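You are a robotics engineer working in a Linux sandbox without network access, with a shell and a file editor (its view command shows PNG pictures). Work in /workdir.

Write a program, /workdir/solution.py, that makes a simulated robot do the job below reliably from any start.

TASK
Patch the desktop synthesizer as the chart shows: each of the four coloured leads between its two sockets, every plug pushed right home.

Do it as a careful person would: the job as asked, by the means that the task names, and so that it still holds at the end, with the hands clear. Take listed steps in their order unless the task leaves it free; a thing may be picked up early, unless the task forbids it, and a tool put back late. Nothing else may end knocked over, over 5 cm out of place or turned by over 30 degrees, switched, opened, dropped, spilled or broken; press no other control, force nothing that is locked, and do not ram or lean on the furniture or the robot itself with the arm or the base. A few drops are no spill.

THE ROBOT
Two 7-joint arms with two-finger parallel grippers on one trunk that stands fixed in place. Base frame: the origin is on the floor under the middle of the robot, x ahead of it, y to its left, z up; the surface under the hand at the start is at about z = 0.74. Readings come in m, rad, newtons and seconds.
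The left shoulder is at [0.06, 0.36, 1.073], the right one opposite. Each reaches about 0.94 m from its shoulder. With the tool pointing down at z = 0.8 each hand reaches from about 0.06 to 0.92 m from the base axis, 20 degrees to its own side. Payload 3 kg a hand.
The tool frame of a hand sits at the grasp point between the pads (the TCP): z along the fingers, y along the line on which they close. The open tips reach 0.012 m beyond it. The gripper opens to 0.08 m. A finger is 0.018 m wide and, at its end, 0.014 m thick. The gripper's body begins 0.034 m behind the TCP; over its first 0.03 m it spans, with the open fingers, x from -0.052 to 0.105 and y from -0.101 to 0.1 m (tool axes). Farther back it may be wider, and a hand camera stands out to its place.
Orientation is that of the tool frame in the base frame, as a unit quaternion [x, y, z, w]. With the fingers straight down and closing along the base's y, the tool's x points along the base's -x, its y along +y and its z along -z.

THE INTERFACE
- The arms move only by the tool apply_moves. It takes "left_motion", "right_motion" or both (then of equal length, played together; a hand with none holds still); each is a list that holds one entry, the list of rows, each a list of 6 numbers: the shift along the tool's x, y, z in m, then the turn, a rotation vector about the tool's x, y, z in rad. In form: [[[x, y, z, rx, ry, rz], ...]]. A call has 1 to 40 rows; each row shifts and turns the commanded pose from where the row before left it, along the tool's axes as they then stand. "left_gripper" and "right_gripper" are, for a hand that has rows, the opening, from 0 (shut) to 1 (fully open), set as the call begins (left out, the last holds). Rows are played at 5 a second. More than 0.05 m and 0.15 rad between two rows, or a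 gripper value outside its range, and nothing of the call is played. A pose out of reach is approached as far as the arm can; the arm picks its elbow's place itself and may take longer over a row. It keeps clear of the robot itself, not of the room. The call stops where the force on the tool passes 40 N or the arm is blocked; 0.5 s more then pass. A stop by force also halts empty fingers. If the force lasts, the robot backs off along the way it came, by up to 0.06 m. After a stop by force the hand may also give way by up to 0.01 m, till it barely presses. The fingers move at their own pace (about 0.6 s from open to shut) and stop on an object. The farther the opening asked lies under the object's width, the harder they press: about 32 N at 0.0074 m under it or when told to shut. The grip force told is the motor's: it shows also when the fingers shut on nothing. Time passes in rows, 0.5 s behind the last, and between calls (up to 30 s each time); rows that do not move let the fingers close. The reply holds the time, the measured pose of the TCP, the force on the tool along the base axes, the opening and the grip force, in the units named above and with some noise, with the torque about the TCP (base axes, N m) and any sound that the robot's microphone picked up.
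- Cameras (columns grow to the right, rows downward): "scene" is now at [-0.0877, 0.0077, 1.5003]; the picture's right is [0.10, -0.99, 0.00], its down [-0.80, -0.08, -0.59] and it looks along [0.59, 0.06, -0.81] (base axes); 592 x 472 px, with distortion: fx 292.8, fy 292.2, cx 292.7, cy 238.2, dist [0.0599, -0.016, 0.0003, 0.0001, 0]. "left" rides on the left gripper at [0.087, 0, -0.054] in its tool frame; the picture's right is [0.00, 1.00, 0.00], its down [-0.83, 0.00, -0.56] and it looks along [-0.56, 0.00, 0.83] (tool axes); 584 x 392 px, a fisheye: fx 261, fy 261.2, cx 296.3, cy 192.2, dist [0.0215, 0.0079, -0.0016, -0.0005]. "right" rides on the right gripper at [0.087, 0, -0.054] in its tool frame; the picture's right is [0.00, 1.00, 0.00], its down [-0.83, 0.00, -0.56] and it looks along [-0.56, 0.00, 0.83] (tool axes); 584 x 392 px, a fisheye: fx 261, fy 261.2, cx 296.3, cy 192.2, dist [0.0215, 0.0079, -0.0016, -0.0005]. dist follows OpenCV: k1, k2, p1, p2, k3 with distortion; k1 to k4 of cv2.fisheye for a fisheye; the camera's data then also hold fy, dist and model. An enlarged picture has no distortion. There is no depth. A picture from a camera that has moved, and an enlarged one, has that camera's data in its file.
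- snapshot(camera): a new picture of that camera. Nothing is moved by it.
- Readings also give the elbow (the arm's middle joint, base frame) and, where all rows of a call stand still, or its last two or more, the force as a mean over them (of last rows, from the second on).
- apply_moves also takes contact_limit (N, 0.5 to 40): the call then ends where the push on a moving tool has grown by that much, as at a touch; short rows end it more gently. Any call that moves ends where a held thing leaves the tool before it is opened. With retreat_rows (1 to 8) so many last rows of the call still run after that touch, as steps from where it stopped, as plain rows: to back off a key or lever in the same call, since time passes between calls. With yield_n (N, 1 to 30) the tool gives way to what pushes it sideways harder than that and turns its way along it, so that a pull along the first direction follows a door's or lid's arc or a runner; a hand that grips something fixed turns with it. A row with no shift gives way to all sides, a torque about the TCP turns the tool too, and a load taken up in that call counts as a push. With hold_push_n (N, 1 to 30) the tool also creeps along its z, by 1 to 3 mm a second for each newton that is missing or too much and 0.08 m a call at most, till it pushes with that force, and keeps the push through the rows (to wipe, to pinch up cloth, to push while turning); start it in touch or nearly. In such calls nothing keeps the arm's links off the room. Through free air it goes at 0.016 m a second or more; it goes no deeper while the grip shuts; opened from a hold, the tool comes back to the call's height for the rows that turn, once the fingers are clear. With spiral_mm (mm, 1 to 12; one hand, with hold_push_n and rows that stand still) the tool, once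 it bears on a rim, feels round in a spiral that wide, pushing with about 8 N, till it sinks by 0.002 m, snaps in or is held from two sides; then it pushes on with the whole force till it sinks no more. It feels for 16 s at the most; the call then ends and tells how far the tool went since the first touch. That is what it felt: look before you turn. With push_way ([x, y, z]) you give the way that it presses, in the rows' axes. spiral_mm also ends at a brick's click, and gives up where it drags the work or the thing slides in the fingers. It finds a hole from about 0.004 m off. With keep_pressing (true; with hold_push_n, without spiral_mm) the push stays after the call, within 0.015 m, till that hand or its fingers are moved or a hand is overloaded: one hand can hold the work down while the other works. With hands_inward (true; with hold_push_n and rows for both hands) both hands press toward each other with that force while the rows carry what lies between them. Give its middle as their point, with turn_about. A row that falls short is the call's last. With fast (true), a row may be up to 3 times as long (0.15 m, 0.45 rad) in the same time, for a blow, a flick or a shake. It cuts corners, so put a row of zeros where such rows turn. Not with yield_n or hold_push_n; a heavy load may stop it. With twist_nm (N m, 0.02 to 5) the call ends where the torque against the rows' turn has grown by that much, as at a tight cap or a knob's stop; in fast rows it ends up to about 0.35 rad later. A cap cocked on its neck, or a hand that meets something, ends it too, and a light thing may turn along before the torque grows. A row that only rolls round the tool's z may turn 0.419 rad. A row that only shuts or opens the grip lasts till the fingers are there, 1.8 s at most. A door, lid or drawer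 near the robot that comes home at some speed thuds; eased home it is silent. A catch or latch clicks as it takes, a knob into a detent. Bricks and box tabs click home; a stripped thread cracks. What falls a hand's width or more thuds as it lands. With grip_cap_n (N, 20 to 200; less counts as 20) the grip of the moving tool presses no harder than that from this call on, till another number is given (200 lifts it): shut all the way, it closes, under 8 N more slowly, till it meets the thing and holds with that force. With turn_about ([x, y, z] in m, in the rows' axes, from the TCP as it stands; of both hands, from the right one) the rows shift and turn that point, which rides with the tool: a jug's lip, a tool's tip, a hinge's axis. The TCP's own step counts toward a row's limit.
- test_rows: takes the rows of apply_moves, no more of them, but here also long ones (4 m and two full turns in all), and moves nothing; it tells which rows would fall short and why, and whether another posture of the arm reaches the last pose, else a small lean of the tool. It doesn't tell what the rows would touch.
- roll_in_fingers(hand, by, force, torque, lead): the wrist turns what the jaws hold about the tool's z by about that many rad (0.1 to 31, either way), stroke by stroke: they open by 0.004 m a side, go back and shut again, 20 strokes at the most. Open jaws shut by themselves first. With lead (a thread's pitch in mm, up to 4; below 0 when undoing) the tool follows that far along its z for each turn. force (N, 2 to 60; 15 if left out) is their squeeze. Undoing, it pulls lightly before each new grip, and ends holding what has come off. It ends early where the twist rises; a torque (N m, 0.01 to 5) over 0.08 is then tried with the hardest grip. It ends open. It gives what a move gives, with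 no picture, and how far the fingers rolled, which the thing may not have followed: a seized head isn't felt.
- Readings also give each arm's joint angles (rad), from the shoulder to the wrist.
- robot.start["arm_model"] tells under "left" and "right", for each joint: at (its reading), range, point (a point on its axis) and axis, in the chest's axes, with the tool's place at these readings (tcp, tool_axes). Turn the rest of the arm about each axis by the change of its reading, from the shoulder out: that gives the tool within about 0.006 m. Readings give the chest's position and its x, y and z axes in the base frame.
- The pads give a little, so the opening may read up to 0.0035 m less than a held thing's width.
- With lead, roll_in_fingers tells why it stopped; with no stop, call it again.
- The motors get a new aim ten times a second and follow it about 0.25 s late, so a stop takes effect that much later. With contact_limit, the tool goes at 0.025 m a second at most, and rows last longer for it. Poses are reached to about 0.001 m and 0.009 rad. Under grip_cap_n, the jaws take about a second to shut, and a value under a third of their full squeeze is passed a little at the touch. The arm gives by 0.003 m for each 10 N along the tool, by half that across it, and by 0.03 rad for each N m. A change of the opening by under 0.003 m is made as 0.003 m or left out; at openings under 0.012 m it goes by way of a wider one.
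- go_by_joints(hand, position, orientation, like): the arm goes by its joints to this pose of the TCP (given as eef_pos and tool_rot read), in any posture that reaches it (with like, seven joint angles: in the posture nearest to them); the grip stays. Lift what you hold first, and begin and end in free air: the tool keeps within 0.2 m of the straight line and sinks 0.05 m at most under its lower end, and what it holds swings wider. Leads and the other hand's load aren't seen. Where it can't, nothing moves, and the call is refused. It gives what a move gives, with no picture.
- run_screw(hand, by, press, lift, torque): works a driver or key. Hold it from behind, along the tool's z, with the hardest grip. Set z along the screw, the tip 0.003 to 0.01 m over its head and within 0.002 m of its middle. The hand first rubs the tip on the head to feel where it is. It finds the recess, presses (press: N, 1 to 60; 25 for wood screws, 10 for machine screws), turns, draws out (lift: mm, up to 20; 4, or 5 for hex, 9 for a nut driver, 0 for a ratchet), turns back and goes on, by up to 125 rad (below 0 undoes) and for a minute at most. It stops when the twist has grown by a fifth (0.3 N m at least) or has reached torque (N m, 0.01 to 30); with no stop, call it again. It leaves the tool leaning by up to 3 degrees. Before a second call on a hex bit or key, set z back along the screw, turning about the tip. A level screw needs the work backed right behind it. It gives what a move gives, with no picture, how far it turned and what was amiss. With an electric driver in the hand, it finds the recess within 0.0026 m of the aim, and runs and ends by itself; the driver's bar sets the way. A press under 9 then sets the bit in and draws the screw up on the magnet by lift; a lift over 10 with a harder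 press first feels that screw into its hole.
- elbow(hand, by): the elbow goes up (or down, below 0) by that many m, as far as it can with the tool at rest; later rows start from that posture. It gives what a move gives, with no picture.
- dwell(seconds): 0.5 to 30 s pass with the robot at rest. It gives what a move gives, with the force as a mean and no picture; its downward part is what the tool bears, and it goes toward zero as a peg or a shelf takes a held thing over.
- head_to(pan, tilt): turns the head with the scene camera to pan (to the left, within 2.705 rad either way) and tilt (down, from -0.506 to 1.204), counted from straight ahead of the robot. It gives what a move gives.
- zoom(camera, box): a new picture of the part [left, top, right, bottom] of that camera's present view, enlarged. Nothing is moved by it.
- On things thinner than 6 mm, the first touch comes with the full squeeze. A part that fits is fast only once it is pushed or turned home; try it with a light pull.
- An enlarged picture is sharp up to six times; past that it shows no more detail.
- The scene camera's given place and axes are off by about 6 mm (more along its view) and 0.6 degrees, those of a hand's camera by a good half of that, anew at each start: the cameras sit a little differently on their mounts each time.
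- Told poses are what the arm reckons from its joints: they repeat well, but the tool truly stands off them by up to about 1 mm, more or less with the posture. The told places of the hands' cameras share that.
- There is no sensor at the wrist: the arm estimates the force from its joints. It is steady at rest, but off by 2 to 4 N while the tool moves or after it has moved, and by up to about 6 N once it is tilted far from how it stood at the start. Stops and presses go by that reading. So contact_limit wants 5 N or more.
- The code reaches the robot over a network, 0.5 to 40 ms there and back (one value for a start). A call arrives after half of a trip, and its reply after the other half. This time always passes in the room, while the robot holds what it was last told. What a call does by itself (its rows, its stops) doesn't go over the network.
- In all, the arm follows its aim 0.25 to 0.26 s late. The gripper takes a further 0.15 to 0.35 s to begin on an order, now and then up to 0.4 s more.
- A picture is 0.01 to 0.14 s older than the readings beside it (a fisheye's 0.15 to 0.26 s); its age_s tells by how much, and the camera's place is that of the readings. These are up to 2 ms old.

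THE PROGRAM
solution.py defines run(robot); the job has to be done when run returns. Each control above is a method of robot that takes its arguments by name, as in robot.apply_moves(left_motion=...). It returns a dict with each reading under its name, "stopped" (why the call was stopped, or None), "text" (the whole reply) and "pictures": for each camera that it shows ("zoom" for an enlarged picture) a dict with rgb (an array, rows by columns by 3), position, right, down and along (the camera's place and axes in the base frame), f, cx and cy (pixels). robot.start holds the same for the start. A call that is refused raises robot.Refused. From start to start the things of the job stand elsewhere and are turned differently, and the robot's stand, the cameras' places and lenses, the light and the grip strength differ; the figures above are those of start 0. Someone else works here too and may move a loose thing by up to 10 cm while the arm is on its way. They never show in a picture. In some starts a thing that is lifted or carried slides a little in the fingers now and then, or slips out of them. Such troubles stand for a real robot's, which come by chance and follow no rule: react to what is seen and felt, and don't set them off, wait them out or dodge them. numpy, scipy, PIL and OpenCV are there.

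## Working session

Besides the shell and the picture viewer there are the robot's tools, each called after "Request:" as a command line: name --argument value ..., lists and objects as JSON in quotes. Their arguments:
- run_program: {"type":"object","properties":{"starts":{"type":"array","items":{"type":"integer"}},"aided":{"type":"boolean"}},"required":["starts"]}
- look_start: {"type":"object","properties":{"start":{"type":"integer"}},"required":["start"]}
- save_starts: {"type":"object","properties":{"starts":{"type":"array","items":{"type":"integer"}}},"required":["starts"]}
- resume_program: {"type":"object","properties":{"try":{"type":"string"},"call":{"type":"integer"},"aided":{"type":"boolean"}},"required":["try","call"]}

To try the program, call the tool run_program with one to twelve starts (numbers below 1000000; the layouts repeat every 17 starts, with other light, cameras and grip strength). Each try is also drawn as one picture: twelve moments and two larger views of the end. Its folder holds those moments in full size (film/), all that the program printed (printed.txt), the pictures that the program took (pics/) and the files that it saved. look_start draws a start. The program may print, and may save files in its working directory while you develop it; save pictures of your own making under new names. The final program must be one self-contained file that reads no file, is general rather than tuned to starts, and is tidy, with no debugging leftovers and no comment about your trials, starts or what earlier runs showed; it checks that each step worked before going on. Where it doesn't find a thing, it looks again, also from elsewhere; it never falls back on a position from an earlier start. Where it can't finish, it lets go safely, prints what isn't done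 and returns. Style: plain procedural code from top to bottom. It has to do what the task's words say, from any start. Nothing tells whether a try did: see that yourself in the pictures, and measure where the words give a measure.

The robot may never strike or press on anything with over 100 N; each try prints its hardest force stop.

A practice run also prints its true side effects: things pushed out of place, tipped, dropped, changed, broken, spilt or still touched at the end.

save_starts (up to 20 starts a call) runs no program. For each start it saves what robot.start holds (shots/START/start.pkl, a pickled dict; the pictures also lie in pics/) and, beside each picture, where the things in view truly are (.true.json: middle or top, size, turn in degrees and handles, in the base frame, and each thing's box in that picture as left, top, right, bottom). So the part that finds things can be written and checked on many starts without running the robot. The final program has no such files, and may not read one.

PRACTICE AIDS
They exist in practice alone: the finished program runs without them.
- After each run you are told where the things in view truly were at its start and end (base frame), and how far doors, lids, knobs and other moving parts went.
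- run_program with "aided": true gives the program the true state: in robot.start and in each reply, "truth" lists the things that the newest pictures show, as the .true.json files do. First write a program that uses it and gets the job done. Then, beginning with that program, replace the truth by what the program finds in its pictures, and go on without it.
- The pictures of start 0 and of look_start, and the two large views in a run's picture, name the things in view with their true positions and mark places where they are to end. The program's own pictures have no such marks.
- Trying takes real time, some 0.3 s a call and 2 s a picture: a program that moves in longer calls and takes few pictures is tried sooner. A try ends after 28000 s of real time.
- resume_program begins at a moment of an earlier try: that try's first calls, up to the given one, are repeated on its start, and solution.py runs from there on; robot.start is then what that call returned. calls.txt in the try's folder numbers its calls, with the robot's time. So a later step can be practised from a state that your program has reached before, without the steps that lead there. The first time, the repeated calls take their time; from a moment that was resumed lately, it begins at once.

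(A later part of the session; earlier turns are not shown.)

```bash
cd /workdir && ls && cat build.sh && wc -l src/* && cat src/10_head.py src/20_move.py
```

```text
__pycache__
ba.py
build.sh
geo.py
lib0.py
m.png
m1.png
meas.py
mont.py
off.py
pics
runs
shots
show.py
solution.py
src
src_v1
start0
t.py
tab.py
x.py
#!/bin/bash
cd /workdir; cat src/[0-9]*.py src/dev.py $1 > solution.py; python3 -m pyflakes solution.py 2>/dev/null; python3 -m py_compile solution.py
  119 src/10_head.py
  107 src/20_move.py
  212 src/30_see.py
   45 src/35_chart.py
   99 src/40_plug.py
   79 src/45_look.py
  376 src/50_patch.py
   27 src/90_run.py
   63 src/dev.py
 1127 total
"""Patch the desktop synthesizer as its chart shows."""
from types import SimpleNamespace

import cv2
import numpy as np
from scipy import ndimage
from scipy.optimize import least_squares
from scipy.spatial.transform import Rotation

# The patching board, in its own frame: u away from the player, v to the left, heights from the floor (m).
MAT_Z, RACK_Z, PANEL_Z = 0.7514, 0.7855, 0.8026
NAMES = ["OSC OUT", "NOISE OUT", "FILTER OUT", "ENV OUT", "LFO OUT",
         "PITCH IN", "FILTER IN", "CUTOFF IN", "AMP IN", "LEVEL IN"]
SOCKETS = np.array([[0.058, 0.124 - 0.055 * k, PANEL_Z] for k in range(5)]
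                   + [[-0.012, 0.096 - 0.055 * k, PANEL_Z] for k in range(5)])
HOLES = np.array([[-0.110, side * (0.225 + 0.048 * k), RACK_Z] for k in range(4) for side in (1, -1)])
PLACES = np.vstack([SOCKETS, HOLES])
KNOBS = np.array([[-0.065, 0.06 * k, PANEL_Z] for k in range(-2, 3)])

# A plug, in its own frame: the origin on its top, z down the pin, the side arm and the cord along -x (m).
BODY_R, BODY_L, BEVEL, PLUG_L, PIN_R = 0.008, 0.018, 0.0012, 0.048, 0.0032
ARM_R, ARM_Z, ARM_L, HEAD_Z = 0.006, 0.008, 0.023, 0.009
TIP_Z, HANG_L, HOME_SLACK = PLUG_L - HEAD_Z, 0.40, 0.0014

# Hue (degrees), its tolerance and the least saturation of each lead.
COLOURS = {"red": (1, 10, 0.4), "blue": (221, 16, 0.3), "yellow": (45, 13, 0.62), "green": (118, 30, 0.3)}
PANEL_COLOUR = np.array([1.05, 1.0, 0.91])

# The robot.
SHOULDER = {"left": np.array([0.06, 0.36]), "right": np.array([0.06, -0.36])}
OTHER = {"left": "right", "right": "left"}
SIDE = {"left": 1, "right": -1}
DOWN = np.diag([-1.0, 1.0, -1.0])
UP = np.array([0.0, 0.0, 1.0])
FULL_GAP, GRIP_GAP, FULL_STRETCH, WRIST_RANGE = 0.08, 0.034, 0.796, (-3.5, 1.95)
CAMERA_PLACE = np.array([0.087, 0.0, -0.054])
CAMERA_AXES = np.array([[0.0, -0.826, -0.563], [1.0, 0.0, 0.0], [0.0, -0.563, 0.826]])

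bot = SimpleNamespace(robot=None, now=None, lens={}, mount={}, gains={}, rise={}, board=np.zeros(4),
                      patch={}, standing={}, home=set())


class Trouble(Exception):
    """A step did not work."""


# ---------------------------------------------------------------- geometry

def turn(vector):
    return Rotation.from_rotvec(vector).as_matrix()


def turn_vector(rot):
    return Rotation.from_matrix(rot).as_rotvec()


def unit(vector):
    return vector / (np.linalg.norm(vector, axis=-1, keepdims=True) + 1e-12)


def wrap(angle):
    return (angle + np.pi) % (2 * np.pi) - np.pi


def steps(span, step):
    """Even steps from -span to span."""
    return np.arange(-round(span / step), round(span / step) + 1) * step


def spread(*axes):
    """Every combination of the values on the axes, one to a row."""
    return np.stack(np.meshgrid(*axes, indexing="ij"), -1).reshape(-1, len(axes))


def pointing(yaw, lean=0.0):
    """The fingers down, the hand's camera looking along yaw, the finger tips leaning that way."""
    return turn([0, 0, yaw]) @ turn([0, -lean, 0]) @ DOWN


def heading(rot):
    """The yaw of a tool or plug frame, as pointing() takes it."""
    return np.arctan2(-rot[0, 1], rot[1, 1])


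def on_board(points, board=None):
    """Board frame to base frame. A board's place is x, y, yaw and a small rise."""
    x, y, yaw, rise = bot.board if board is None else board
    return np.asarray(points) @ turn([0, 0, yaw]).T + [x, y, rise]


def to_board(points):
    x, y, yaw, rise = bot.board
    return (np.asarray(points) - [x, y, rise]) @ turn([0, 0, yaw])


def reach(hand, point):
    return np.linalg.norm(np.asarray(point)[..., :2] - SHOULDER[hand], axis=-1)


def stretch(hand, place, rot):
    """How far the wrist is from the shoulder."""
    return np.linalg.norm(place - 0.19 * rot[:, 2] - np.r_[SHOULDER[hand], 1.073])


def bearing(hand, point):
    way = np.asarray(point)[:2] - SHOULDER[hand]
    return np.arctan2(way[1], way[0])


def wrist_angle(hand, point, yaw):
    """The last joint's angle, roughly, with the tool at this point and yaw."""
    middle = np.mean(WRIST_RANGE)
    return middle + wrap(bearing(hand, point) - yaw - middle)


def nearer_hand(point):
    return min(SIDE, key=lambda hand: reach(hand, point))


# ---------------------------------------------------------------- moving

def tool(hand):
    """The measured place and axes of a hand's tool."""
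    return np.array(bot.now[hand + "_eef_pos"]), Rotation.from_quat(bot.now[hand + "_tool_rot"]).as_matrix()


def gap(hand):
    return bot.now[hand + "_finger_gap"]


def holds(hand):
    return 0.006 < gap(hand) < 0.0175


def play(hand, rows, opening=None, **options):
    """Play rows with one hand; tells whether they all ran."""
    if opening is not None:
        options[hand + "_gripper"] = float(opening / FULL_GAP)
    for first in range(0, len(rows), 40):
        options[hand + "_motion"] = [np.asarray(rows[first:first + 40], float).tolist()]
        bot.now = bot.robot.apply_moves(**options)
        if bot.now["stopped"]:
            return False
    return True


def rows_through(hand, poses, step):
    """Rows that lead from where the tool is through the poses in straight lines."""
    place, rot = tool(hand)
    rows = []
    for goal, goal_rot in poses:
        swing = wrist_angle(hand, place, heading(rot)) - wrist_angle(hand, goal, heading(goal_rot))
        swing += wrap(bearing(hand, goal) - bearing(hand, place))
        tilt = turn_vector(rot.T @ turn(-swing * UP) @ goal_rot)
        count = int(np.ceil(max(1, np.linalg.norm(goal - place) / step, (abs(swing) + np.linalg.norm(tilt)) / 0.12)))
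        rots = [turn(swing * share * UP) @ rot @ turn(tilt * share) for share in np.linspace(0, 1, count + 1)]
        rows += [np.r_[(goal - place) @ before / count, turn_vector(before.T @ after)]
                 for before, after in zip(rots, rots[1:])]
        place, rot = goal, goal_rot
    return rows


def travel(hand, poses, step=0.035, opening=None, within=0.003, **options):
    """Go through the poses and end near the last; tells whether the tool got there."""
    goal, goal_rot = poses[-1]
    for _ in range(3):
        if not play(hand, rows_through(hand, poses, step), opening, **options):
            return False
        place, rot = tool(hand)
        off, askew = np.linalg.norm(goal - place), np.linalg.norm(turn_vector(rot.T @ goal_rot))
        if off < within and askew < max(0.015, 8 * within):
            break
        poses = poses[-1:]
    return off < max(within, 0.003) and askew < 0.04


def go(hand, place, rot, **options):
    return travel(hand, [(np.asarray(place, float), rot)], **options)


def shift(hand, way, **options):
    place, rot = tool(hand)
    return go(hand, place + way, rot, **options)


def fingers(hand, opening):
    play(hand, np.zeros((4, 6)), opening)


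def push_down(hand, force, rows, **options):
    """Press straight down; tells whether something was heard to snap in."""
    play(hand, np.zeros((rows, 6)), hold_push_n=force, push_way=(-UP @ tool(hand)[1]).tolist(), **options)
    return "snap" in bot.now["text"] or "click" in bot.now["text"]


def withdraw(hand):
    """Let go and rise straight up."""
    if bot.now[hand + "_ft_force"][2] > 10:
        push_down(hand, 5, rows=4)
    play(hand, np.outer([0.002, 0, 0, 0, 0.012, 0.016, 0.016], np.r_[UP @ tool(hand)[1], 0, 0, 0]), GRIP_GAP)


def approach(hand, place, rot, opening):
    """Go over everything on the board to a pose."""
    here, here_rot = tool(hand)
    over = lambda point: np.r_[point[:2], max(point[2], 0.865)]
    if not travel(hand, [(over(here), here_rot), (over(place), rot), (place, rot)], opening=opening):
        raise Trouble(f"the {hand} hand did not get where it was sent")


def rest(hand):
    """Up and out to the hand's own side, clear of the board and of the head's view."""
    place, rot = tool(hand)
    lifted = np.array([place[0], place[1], max(place[2], 0.93)])
    aside = np.array([0.50, 0.45 * SIDE[hand], 1.05])
    if np.linalg.norm(place - aside) > 0.01:
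        travel(hand, [(lifted, rot), (aside, DOWN)], within=0.01)


def use(hand):
    """Make room for a hand, and take the heights as its own camera measured them."""
    if not holds(OTHER[hand]):
        rest(OTHER[hand])
    bot.board[3] = bot.rise[hand]
```

```bash
cd /workdir && cat src/30_see.py src/35_chart.py src/40_plug.py
```

```text
# ---------------------------------------------------------------- cameras

def remount(view, mount):
    """The view with its camera shifted and turned on its mount."""
    axes = np.column_stack([view["right"], view["down"], view["along"]])
    return dict(view, eye=view["position"] + axes @ mount[:3], axes=axes @ turn(mount[3:]))


def settle():
    """Pictures lag behind the readings, so the arms must have stood still for a moment."""
    bot.now = bot.robot.dwell(seconds=0.6)


def developed(camera, picture):
    """A picture with the camera's true place and true colours, and with the hand that it shows."""
    rgb = (picture["rgb"] * bot.gains[camera]).astype(np.float32)
    hand = None if camera == "scene" else (*tool(camera), gap(camera))
    return remount(dict(picture, rgb=rgb, hand=hand, masks={}), bot.mount[camera])


def snapshot(camera):
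    settle()
    bot.lens[camera] = bot.robot.snapshot(camera=camera)["pictures"][camera]
    return developed(camera, bot.lens[camera])


def project(view, points):
    """Base frame to pixels."""
    x, y, z = np.moveaxis((np.asarray(points) - view["eye"]) @ view["axes"], -1, 0)
    if view.get("model") == "fisheye":
        off_axis = np.hypot(x, y) + 1e-12
        angle = np.arctan2(off_axis, z)
        scale = angle * np.polyval(np.r_[view["dist"][3::-1], 1], angle ** 2) / off_axis
    else:
        scale = 1 / np.maximum(z, 1e-3)
        if view.get("model") == "radial":
            spread = np.minimum((x * x + y * y) * scale ** 2, 3.0)
            scale = scale * (1 + view["dist"][0] * spread + view["dist"][1] * spread ** 2)
    return np.stack([view["cx"] + view["f"] * x * scale, view["cy"] + view.get("fy", view["f"]) * y * scale], -1)


def close_up(camera, point, radius):
    """An enlarged picture of what lies within radius of the point."""
    settle()
    view = bot.lens[camera]
    if camera != "scene":
        place, rot = tool(camera)
        view = dict(view, eye=place + rot @ CAMERA_PLACE, axes=rot @ CAMERA_AXES)
    else:
        view = remount(view, bot.mount[camera])
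    size = np.array(view["rgb"].shape[1::-1])
    half = np.clip(view["f"] * radius / np.linalg.norm(point - view["eye"]), 45, size[1] / 2 - 1)
    middle = np.clip(project(view, point), half, size - half - 1)
    box = [int(edge) for edge in np.r_[middle - half, middle + half]]
    return developed(camera, bot.robot.zoom(camera=camera, box=box)["pictures"]["zoom"])


def sample(image, pixels):
    pixels = np.asarray(pixels, np.float32)
    return cv2.remap(image, pixels[..., 0], pixels[..., 1], cv2.INTER_LINEAR)


def grey(view):
    return view["rgb"].mean(axis=2)


def level_grid(middle, half_u, half_v, pitch, yaw=0.0):
    """Points of a level plane, rows along u and columns along v."""
    count_u, count_v = round(half_u / pitch), round(half_v / pitch)
    u, v = np.mgrid[-count_u:count_u + 1, -count_v:count_v + 1] * pitch
    return np.stack([u, v, 0 * u], -1) @ turn([0, 0, yaw]).T + middle


def tint(rgb, colour):
    """How surely each pixel has a lead's colour, from 0 to 1."""
    hue, saturation, value = np.moveaxis(cv2.cvtColor(rgb, cv2.COLOR_RGB2HSV), -1, 0)
    middle, tolerance, least = COLOURS[colour]
    off = np.abs((hue - middle + 180) % 360 - 180)
    return (np.clip((tolerance - off) / 6 + 0.5, 0, 1) * np.clip((saturation - least) / 0.2 + 0.5, 0, 1)
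            * np.clip((value - 12) / 16, 0, 1)).astype(np.float32)


def mask(view, colour):
    if colour not in view["masks"]:
        view["masks"][colour] = tint(cv2.GaussianBlur(view["rgb"], (0, 0), 0.7), colour)
    return view["masks"][colour]


def balance_white(camera, view):
    """Take the camera's colour cast out, by the bare part of the panel."""
    bare = on_board(level_grid([-0.025, 0, PANEL_Z], 0.02, 0.12, 0.004))
    colour = np.median(sample(view["rgb"], project(view, bare)), axis=(0, 1))
    bot.gains[camera] = bot.gains[camera] * PANEL_COLOUR * colour[1] / colour


# ---------------------------------------------------------------- finding the board

def panel_pattern(pitch):
    """The synthesizer from above: a pale panel with a dark stripe and dark knobs."""
    u, v, _ = np.moveaxis(level_grid(np.zeros(3), 0.114, 0.18, pitch), -1, 0)
    pattern = np.where((abs(u) < 0.1) & (abs(v) < 0.16), 1.0, 0.3)
    pattern[(u > 0.028) & (u < 0.095) & (abs(v) < 0.155)] = 0.15
    for knob in KNOBS:
        pattern[np.hypot(u - knob[0], v - knob[1]) < 0.011] = 0.2
    return cv2.GaussianBlur(pattern.astype(np.float32), (0, 0), 1.0)


def match_panel(view, near, slack, swing):
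    """The board's rough place within slack and swing of a guess, from one wide view; None if it doesn't show."""
    pitch, best = 0.003, (0.6, None)
    pattern, image = panel_pattern(pitch), grey(view)
    for yaw in near[2] + np.arange(-swing, swing, 0.0175):
        grid = level_grid([near[0], near[1], PANEL_Z], 0.114 + slack, 0.18 + slack, pitch, yaw)
        scores = cv2.matchTemplate(sample(image, project(view, grid)), pattern, cv2.TM_CCOEFF_NORMED)
        _, score, _, (column, row) = cv2.minMaxLoc(scores)
        if score > best[0]:
            x, y, _ = grid[row + pattern.shape[0] // 2, column + pattern.shape[1] // 2]
            best = (score, np.array([x, y, yaw, near[3]]))
    note("match_panel", *best)
    return best[1]


def find_ring(view, socket, near, slack):
    """Where an empty socket's grey ring lies within slack of a point, or None."""
    pitch = 0.00025
    radius = np.linalg.norm(level_grid(np.zeros(3), 0.0115, 0.0115, pitch), axis=-1)
    pattern = np.select([radius < 0.0036, radius < 0.0088], [0.1, 0.55], 0.15 if socket < 5 else 0.85)
    pattern = cv2.GaussianBlur(pattern.astype(np.float32), (0, 0), 1.5)
    grid = level_grid(near, 0.0115 + slack, 0.0115 + slack, pitch)
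    scores = cv2.matchTemplate(sample(grey(view), project(view, grid)), pattern, cv2.TM_CCOEFF_NORMED)
    _, score, _, (column, row) = cv2.minMaxLoc(scores)
    if score < 0.85 or not (0 < row < len(scores) - 1 and 0 < column < len(scores) - 1):
        return None
    before, after = scores[[row - 1, row], [column, column - 1]], scores[[row + 1, row], [column, column + 1]]
    fine = 0.5 * (before - after) / (before + after - 2 * score - 1e-9)
    return grid[row + len(pattern) // 2, column + len(pattern) // 2] + np.r_[fine * pitch, 0]


def sight_sockets(view, slack):
    """The empty sockets that show in a view: their numbers and their pixels."""
    rings = {k: find_ring(view, k, point, slack) for k, point in enumerate(on_board(SOCKETS))}
    seen = [k for k, ring in rings.items() if ring is not None]
    return seen, np.array([project(view, rings[k]) for k in seen]).reshape(-1, 2)


def fit_board(sightings, hand=None):
    """Fit the board's place to sighted sockets and, if a hand is named, its camera's mount too."""
    def misses(x):
        out = [(project(remount(view, x[4:]) if hand else view, on_board(SOCKETS[seen], bot.board + x[:4])) - pixels)
               .ravel() / view["f"] / 0.0006 for view, seen, pixels in sightings]
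        return np.concatenate(out + [x / freedom])

    freedom = np.array([1, 1, 1, 0.002, 0.004, 0.004, 0.008, 0.007, 0.007, 0.007] if hand else [1, 1, 0.004, 1e-5])
    fit = least_squares(misses, np.zeros(len(freedom)), loss="soft_l1", x_scale=0.001)
    error = np.median(abs(fit.fun[:-len(freedom)]))
    note("fit_board", hand, [len(s[1]) for s in sightings], fit.x * 1000, error)
    if error > (2.5 if hand else 6):
        return False
    bot.board = bot.board + fit.x[:4]
    if hand:
        bot.mount[hand], bot.rise[hand] = fit.x[4:], bot.board[3]
    return True


def find_board():
    """Find the synthesizer with the head's camera, turning the head if it doesn't show."""
    for hand in SIDE:
        rest(hand)
    for pan, tilt in ((0.0, 0.72), (0.3, 0.65), (-0.3, 0.65), (0.0, 0.9)):
        bot.now = bot.robot.head_to(pan=pan, tilt=tilt)
        view = snapshot("scene")
        board = match_panel(view, [0.7, 0.0, 0.0, bot.board[3]], 0.33, 0.7)
        if board is not None:
            bot.board = board
            balance_white("scene", view)
            return
    raise Trouble("the synthesizer is nowhere to be seen")


def calibrate(hand):
    """Look at the sockets from several sides, to learn how the hand's camera sits and where the board is."""
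    for _ in range(2):
        sightings, bot.board[3] = [], 0.0
        for u, v, z, yaw, lean in ((-0.04, 0.06, 0.95, 0.0, 0.0), (-0.05, 0.03, 0.93, 0.9, 0.0),
                                   (-0.05, 0.09, 0.97, 0.0, -0.3), (-0.04, 0.03, 0.93, -1.1, 0.0),
                                   (-0.07, 0.02, 0.90, -0.3, 0.3)):
            place = on_board([u, v * SIDE[hand], z])
            place[:2] -= unit(place[:2] - SHOULDER[hand]) * max(0, reach(hand, place) - 0.75 - 0.2 * min(lean, 0))
            go(hand, place, pointing(bot.board[2] + yaw * SIDE[hand], lean), opening=FULL_GAP, within=0.02)
            view = snapshot(hand)
            if not sightings:
                closer = match_panel(view, bot.board, 0.05, 0.1)
                bot.board = bot.board if closer is None else closer
            sightings.append((view, *sight_sockets(view, 0.015)))
        if sum(len(seen) >= 4 for _, seen, _ in sightings) >= 4 and fit_board(sightings, hand):
            balance_white(hand, sightings[2][0])
            return
        find_board()
    raise Trouble(f"the {hand} camera does not show the sockets")


def follow_board():
    """Look whether the board is still where it was, and measure its place anew if it is not."""
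    for hand in SIDE:
        rest(hand)
    bot.now = bot.robot.head_to(pan=0.0, tilt=0.72)
    board = match_panel(snapshot("scene"), bot.board, 0.13, 0.35)
    if board is not None and (np.linalg.norm(board[:2] - bot.board[:2]) > 0.028 or abs(board[2] - bot.board[2]) > 0.06):
        bot.board = board
        calibrate(nearer_hand(board))


# ---------------------------------------------------------------- reading the chart

def dark_bars(view):
    """The corners (from the top left, clockwise) of each wide dark bar on a pale ground."""
    image = cv2.GaussianBlur(view["rgb"], (0, 0), 1.0).max(axis=2)
    dark = (image < 0.42 * np.percentile(image, 90)).astype(np.uint8)
    for contour in cv2.findContours(dark, cv2.RETR_LIST, cv2.CHAIN_APPROX_SIMPLE)[0]:
        if cv2.contourArea(contour) < 1000:
            continue
        solid = cv2.drawContours(np.zeros_like(dark), [contour], -1, 1, cv2.FILLED)
        inside = cv2.findNonZero(cv2.morphologyEx(solid, cv2.MORPH_OPEN, np.ones((5, 5))))
        if inside is None:
            continue
        hull = cv2.convexHull(inside)[:, 0].astype(np.float32)
        corners = hull[[np.argmax(hull @ way) for way in ([-1, -1], [1, -1], [1, 1], [-1, 1])]]
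        width, height = np.linalg.norm(corners[1] - corners[0]), np.linalg.norm(corners[3] - corners[0])
        if height > 15 and 2.5 < width / height < 7 and cv2.contourArea(corners) > 0.93 * cv2.contourArea(hull):
            yield corners


def chart_in(view):
    """The two sockets of each colour, from the dots on the chart's drawing of the panel; None if unclear."""
    dots = np.column_stack([(0.155 - SOCKETS[:, 1]) / 0.31, (0.095 - SOCKETS[:, 0]) / 0.067])
    spot = level_grid(np.zeros(3), 0.003, 0.003, 0.001)[..., :2].reshape(-1, 2) / [0.31, 0.067]
    for corners in dark_bars(view):
        warp = cv2.getPerspectiveTransform(np.float32([[0, 0], [1, 0], [1, 1], [0, 1]]), corners)
        shown = sample(view["rgb"], cv2.perspectiveTransform(dots[:, None] + spot, warp))
        patch = {colour: [int(k) for k in np.flatnonzero(tint(shown, colour).mean(axis=1) > 0.4)] for colour in COLOURS}
        if all(len(pair) == 2 and pair[0] < 5 <= pair[1] for pair in patch.values()):
            return patch
    return None


def read_chart():
    """Read the chart that stands behind the synthesizer, looking round if it isn't legible at once."""
    for u, v, radius in ((0.3, 0, 0.24), (0.3, 0.15, 0.22), (0.3, -0.15, 0.22), (0.3, 0, 0.15), (0.25, 0, 0.36)):
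        point = on_board([u, v, 0.89])
        bot.now = bot.robot.head_to(pan=float(np.arctan2(point[1], point[0])), tilt=0.55)
        snapshot("scene")
        patch = chart_in(close_up("scene", point, radius))
        if patch:
            return patch
    raise Trouble("the chart cannot be read")


# ---------------------------------------------------------------- finding a plug

def plug_outline(place, rot, eye):
    """Points on the coloured outline of a plug as seen from the eye, and the way out from them (plug frame)."""
    eye = (eye - place) @ rot
    parts = [(np.zeros(3), UP, BODY_L, BODY_R), (ARM_Z * UP, np.array([-1.0, 0, 0]), ARM_L, ARM_R)]
    points, outwards = [], []
    for (base, axis, length, radius), other in zip(parts, parts[::-1]):
        along = (eye - base) @ axis
        toward = eye - base - along * axis
        grazing = np.arccos(min(radius / np.linalg.norm(toward), 1.0))
        round_about = lambda angles: (np.outer(np.cos(angles), unit(toward))
                                      + np.outer(np.sin(angles), np.cross(axis, unit(toward))))
        depths = np.arange(0.0015, length - 0.001, 0.0015)
        outward = [np.repeat(round_about([grazing, -grazing]), len(depths), axis=0)]
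        edge = [base + np.outer(np.tile(depths, 2), axis) + radius * outward[0]]
        for end, cap, cap_shows in ((base, -axis, along < 0), (base + length * axis, axis, along > length)):
            angles = np.arange(-np.pi, np.pi, 0.0015 / radius)
            normals = round_about(angles[(abs(angles) < grazing) != cap_shows])
            rim = end - BEVEL * cap + (radius - BEVEL) * normals
            out = unit(np.cross(np.cross(axis, normals), rim - eye))
            outward.append(out * np.sign((out * (normals + cap)).sum(axis=1, keepdims=True)))
            edge.append(rim + BEVEL * outward[-1])
        edge, outward = np.vstack(edge), np.vstack(outward)
        sight = (edge + 0.0005 * outward)[:, None] + unit(edge - eye)[:, None] * steps(0.03, 0.001)[:, None]
        depth = (sight - other[0]) @ other[1]
        aside = np.linalg.norm(sight - other[0] - depth[..., None] * other[1], axis=-1)
        free = ~((depth > 0) & (depth < other[2]) & (aside < other[3])).any(axis=1)
        points.append(edge[free])
        outwards.append(outward[free])
    return np.vstack(points), np.vstack(outwards)


def agreement(view, colour, place, rot, shifts, probe, pin_weight):
    """For each shift of a plug, how much of its head's outline and of its pin's two sides lies on edges."""
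    def either_side(image, points, outward):
        return [sample(image, project(view, (points + side * outward) @ rot.T + place + shifts[:, None]))
                for side in (-probe, probe)]

    inner, outer = either_side(mask(view, colour), *plug_outline(place, rot, view["eye"]))
    score = (inner - outer).mean(axis=1)
    if pin_weight:
        across = np.tile([[1], [-1]], (16, 1)) * unit(np.cross(UP, (view["eye"] - place) @ rot))
        along = np.outer(np.linspace(BODY_L + 0.002, PLUG_L - 0.004, 32), UP)
        inner, outer = either_side(view["rgb"], along + PIN_R * across, across / 2)
        contrast = abs(inner - outer).sum(axis=2) / (inner + outer + 20).sum(axis=2)
        score += pin_weight * np.minimum(contrast / 0.1, 1).mean(axis=1)
    return score


def best_fit(views, colour, point, rots, shifts, probe, pin_weight=0.0):
    """Of all these axes and shifts of a plug whose head has its middle at the point, the one that the views show.

    Gives the head's middle, the axes and the score.
    """
    scores = np.array([np.mean([agreement(view, colour, point - HEAD_Z * rot[:, 2], rot, shifts, probe, pin_weight)
                                for view in views], axis=0) for rot in rots])
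    which, where = np.unravel_index(np.argmax(scores), scores.shape)
    return point + shifts[where], rots[which], scores[which, where]


def closer_fit(views, colour, point, rot, freedom, pin_weight=0.0):
    """Improve a fit in ever smaller steps; freedom marks the plug's axes along and about which it may move."""
    shifts = spread(*[steps(2 * free, 1) for free in freedom[:3]])
    turns = np.vstack([np.zeros(3)] + [way * axis for axis in np.eye(3)[np.array(freedom[3:]) > 0] for way in (1, -1)])
    for step in (0.001, 0.001, 0.0005, 0.0005, 0.0005, 0.00025, 0.00025):
        point, rot, score = best_fit(views, colour, point, rot @ turn(turns * step * 70), shifts @ rot.T * step,
                                     0.0004 + step, pin_weight)
    return point, rot, score


def standing_plug(views, colour, foot, sway):
    """A plug whose pin is in the hole at the foot point, at most sway off its axis.

    Gives its head's middle, its yaw and how far it stands proud, or None.
    """
    shifts = spread(steps(3 * sway, 0.002), steps(3 * sway, 0.002), np.arange(0, 0.027, 0.002))
    allowed = lambda shift: np.linalg.norm(shift[..., :2], axis=-1) <= sway * (1.5 + shift[..., 2] / 0.008)
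    rots = [pointing(yaw) for yaw in steps(np.pi, np.pi / 12)[1:]]
    point, rot, _ = best_fit(views, colour, foot + HEAD_Z * UP, rots, shifts[allowed(shifts)], 0.0016)
    point, rot, score = closer_fit(views, colour, point, rot, [sway > 0, sway > 0, 1, 0, 0, 1])
    off = point - foot - HEAD_Z * UP
    note("standing", colour, off * 1000, heading(rot), score)
    return (point, heading(rot), off[2]) if score > 0.3 and off[2] > -0.003 and allowed(0.8 * off) else None


def thickest(views, colour, points):
    """The point at which two or more views show a lump of the colour as thick as a plug's head, or None."""
    shares = []
    for view in views:
        blur = 0.004 * view["f"] / np.linalg.norm(points.mean(axis=0) - view["eye"])
        image = cv2.GaussianBlur(mask(view, colour), (0, 0), blur)
        shares.append(ndimage.map_coordinates(image, project(view, points).T[::-1], order=1))
    shares = np.sort(shares, axis=0)
    best = np.argmax(shares[-2] + 0.3 * shares.mean(axis=0))
    note("thickest", colour, to_board(points[best]), shares[:, best])
    return points[best] if shares[-2, best] > 0.5 else None
```

```bash
cd /workdir && cat src/45_look.py src/90_run.py src/dev.py
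```

```text
# ---------------------------------------------------------------- looking where the plugs are

def within_reach(hand, place, limit):
    return place - np.r_[unit(place[:2] - SHOULDER[hand]) * max(0, reach(hand, place) - limit), 0]


def look_at(hand, colour, place):
    """Look from two sides for a plug that stands in a socket or a rack's hole."""
    use(hand)
    foot, views = on_board(PLACES[place]), []
    for swing in (0.45, -0.45):
        approach(hand, within_reach(hand, foot + 0.075 * UP, 0.78), pointing(bot.board[2] + swing), 0.06)
        views.append(close_up(hand, foot + 0.018 * UP, 0.045))
    keep("hole", views, colour, foot)
    return standing_plug(views, colour, foot, 0.002)


def survey_racks():
    """The holes of the racks in which a plug of each colour seems to stand."""
    found = {colour: [] for colour in COLOURS}
    for hand in SIDE:
        use(hand)
        approach(hand, on_board([-0.10, 0.297 * SIDE[hand], 0.92]), pointing(bot.board[2]), FULL_GAP)
        view = close_up(hand, on_board([-0.11, 0.297 * SIDE[hand], RACK_Z]), 0.13)
        keep("rack", view, hand, bot.board)
        for place in range(len(SOCKETS), len(PLACES)):
            foot = on_board(PLACES[place])
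            for colour in COLOURS:
                if PLACES[place, 1] * SIDE[hand] > 0 and standing_plug([view], colour, foot, 0.002):
                    found[colour].append(place)
    return found


def take_stock(colour):
    """Look again where a lead's plugs stand."""
    follow_board()
    places = bot.patch[colour] + survey_racks()[colour]
    plugs = {place: look_at(nearer_hand(on_board(PLACES[place])), colour, place) for place in places}
    bot.standing[colour] = [place for place in places if plugs[place]]
    bot.home -= {place for place in places if not plugs[place]}
    note("stock", colour, bot.standing[colour], bot.home)


def lying_plug(colour):
    """Where a plug that stands in no hole lies on the board, with the views that show it; None if none shows."""
    views = []
    for hand in SIDE:
        use(hand)
        for u, v, yaw in ((-0.10, 0.12, 0.0), (-0.04, 0.33, -0.5), (-0.10, 0.22, 0.6)):
            approach(hand, on_board([u, v * SIDE[hand], 1.0]), pointing(bot.board[2] + yaw * SIDE[hand], -0.2), FULL_GAP)
            views.append(snapshot(hand))
    points = spread(np.arange(-0.22, 0.2, 0.004), steps(0.46, 0.004), np.arange(MAT_Z - 0.004, PANEL_Z + 0.035, 0.006))
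    points = points[(abs(points[:, 0]) > 0.1) | (abs(points[:, 1]) > 0.172) | (points[:, 2] > PANEL_Z)]
    for place in bot.standing[colour]:
        points = points[np.linalg.norm(points - PLACES[place] - HEAD_Z * UP, axis=1) > 0.028]
    keep("lying", views, colour, bot.board, bot.standing)
    return thickest(views, colour, on_board(points))


def hanging_plug(hand, colour, near):
    """Look from two sides for a plug that hangs near a point: its head's middle and its axes, or None."""
    views = []
    for swing in (0.5, -0.5):
        yaw = bearing(hand, near) + swing
        go(hand, near + turn(yaw * UP) @ [-0.19, 0, 0.13], pointing(yaw, 0.45), opening=FULL_GAP, within=0.02)
        views.append(close_up(hand, near, 0.13))
    keep("hanging", views, colour, near)
    point = thickest(views, colour, near + spread(steps(0.11, 0.003), steps(0.11, 0.003), steps(0.06, 0.003)))
    if point is None:
        return None
    rots = [pointing(yaw, lean) @ turn(spin * UP)
            for yaw, lean, spin in spread(steps(np.pi, np.pi / 12)[1:], [0.6, 0.95, 1.3], steps(0.5, 0.5))]
    point, rot, _ = best_fit(views, colour, point, rots, spread(*[steps(0.006, 0.002)] * 3), 0.002, 0.7)
    for _ in range(2):
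        point, rot, score = closer_fit(views, colour, point, rot, np.ones(6), 0.7)
    note("hanging", to_board(point), rot[:, 2], -rot[:, 0], score)
    return (point, rot) if score > 0.8 else None


def patch_all():
    colours = sorted(COLOURS, key=lambda colour: min(bot.standing[colour], default=0))
    for end, may_rescue in ((0, True), (1, False), (1, True), (0, True)):
        for colour in colours:
            patch_end(colour, bot.patch[colour][end], may_rescue)
    for hand in SIDE:
        rest(hand)
    keep("top", close_up("scene", on_board([0, 0, PANEL_Z]), 0.45))
    note("home", bot.home)


def run(robot):
    bot.robot, bot.now = robot, robot.start
    bot.lens = dict(robot.start["pictures"])
    bot.mount = {camera: np.zeros(6) for camera in bot.lens}
    bot.gains = {camera: np.ones(3) for camera in bot.lens}
    find_board()
    bot.patch = read_chart()
    for hand in SIDE:
        calibrate(hand)
        rest(hand)
    follow_board()
    bot.standing = survey_racks()
    note("racks", bot.standing)
    patch_all()




# ---- development only
import pickle as _pickle, time as _time
np.set_printoptions(precision=3, suppress=True, linewidth=200)
_count = [0]
_kept = [0]
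def note(*a):
    f = lambda x: round(float(x), 3) if isinstance(x, (float, np.floating)) else tuple(map(f, x)) if isinstance(x, tuple) else x
    print(f"[{_count[0]}]", *map(f, a), flush=True, file=open("log.txt", "a"))
def keep(tag, *a):
    _kept[0] += 1
    def small(x):
        if isinstance(x, dict) and "rgb" in x: return dict(x, rgb=x["rgb"].clip(0, 255).round().astype(np.uint8), masks={})
        if isinstance(x, list): return [small(y) for y in x]
        return x
    a = tuple(small(x) for x in a)
    _pickle.dump((a, _truth[0]), open(f"k{_count[0]:03d}_{tag}.pkl", "wb"))
_truth = [None]
class _Rec:
    def __init__(s, r):
        s.r = r; s.start = r.start; s.Refused = r.Refused; _truth[0] = r.start.get("truth")
    def __getattr__(s, name):
        def call(**k):
            _count[0] += 1
            out = getattr(s.r, name)(**k)
            if out.get("pictures") and "truth" in out: _truth[0] = out["truth"]
            line = name
            if name == "apply_moves":
                h = "left" if "left_motion" in k else "right"
                heard = [l for l in out["text"].split("\n") if l.startswith("heard")]
                line = f"{h} n={len(k[h+'_motion'][0])} {({a: b for a, b in k.items() if 'motion' not in a})} -> t={out['time']} {out[h+'_eef_pos']} F={out[h+'_ft_force']} T={out[h+'_ft_torque']} gap={out[h+'_finger_gap']} q={out[h+'_joint angles']} {heard or ''} {(out['stopped'] or '')[:110]}"
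            open("trace.txt", "a").write(f"{_count[0]} {line}\n")
            _pickle.dump((_count[0], dict(vars(bot), robot=None, now=None, lens=None)), open(f"state.pkl", "ab"))
            return out
        return call
_run = run
def run(robot):
    t = _time.time()
    try:
        _run(_Rec(robot))
    finally:
        note("real time", _time.time() - t)


def _restore(robot, folder, call):
    import json, glob
    f = open(f"/workdir/runs/{folder}/state.pkl", "rb")
    try:
        while True:
            n, st = _pickle.load(f)
            if n > call: break
            state = st
    except EOFError:
        pass
    vars(bot).update(state)
    bot.robot, bot.now, bot.lens = robot, robot.start, {}
    for cam in ("scene", "left", "right"):
        p = sorted(glob.glob(f"/workdir/runs/{folder}/pics/*_{cam}.json"))[-1]
        v = {k: np.array(x) if isinstance(x, list) else x for k, x in json.load(open(p)).items()}
        v["rgb"] = cv2.imread(p[:-4] + "png")
        bot.lens[cam] = v
    settle()
```

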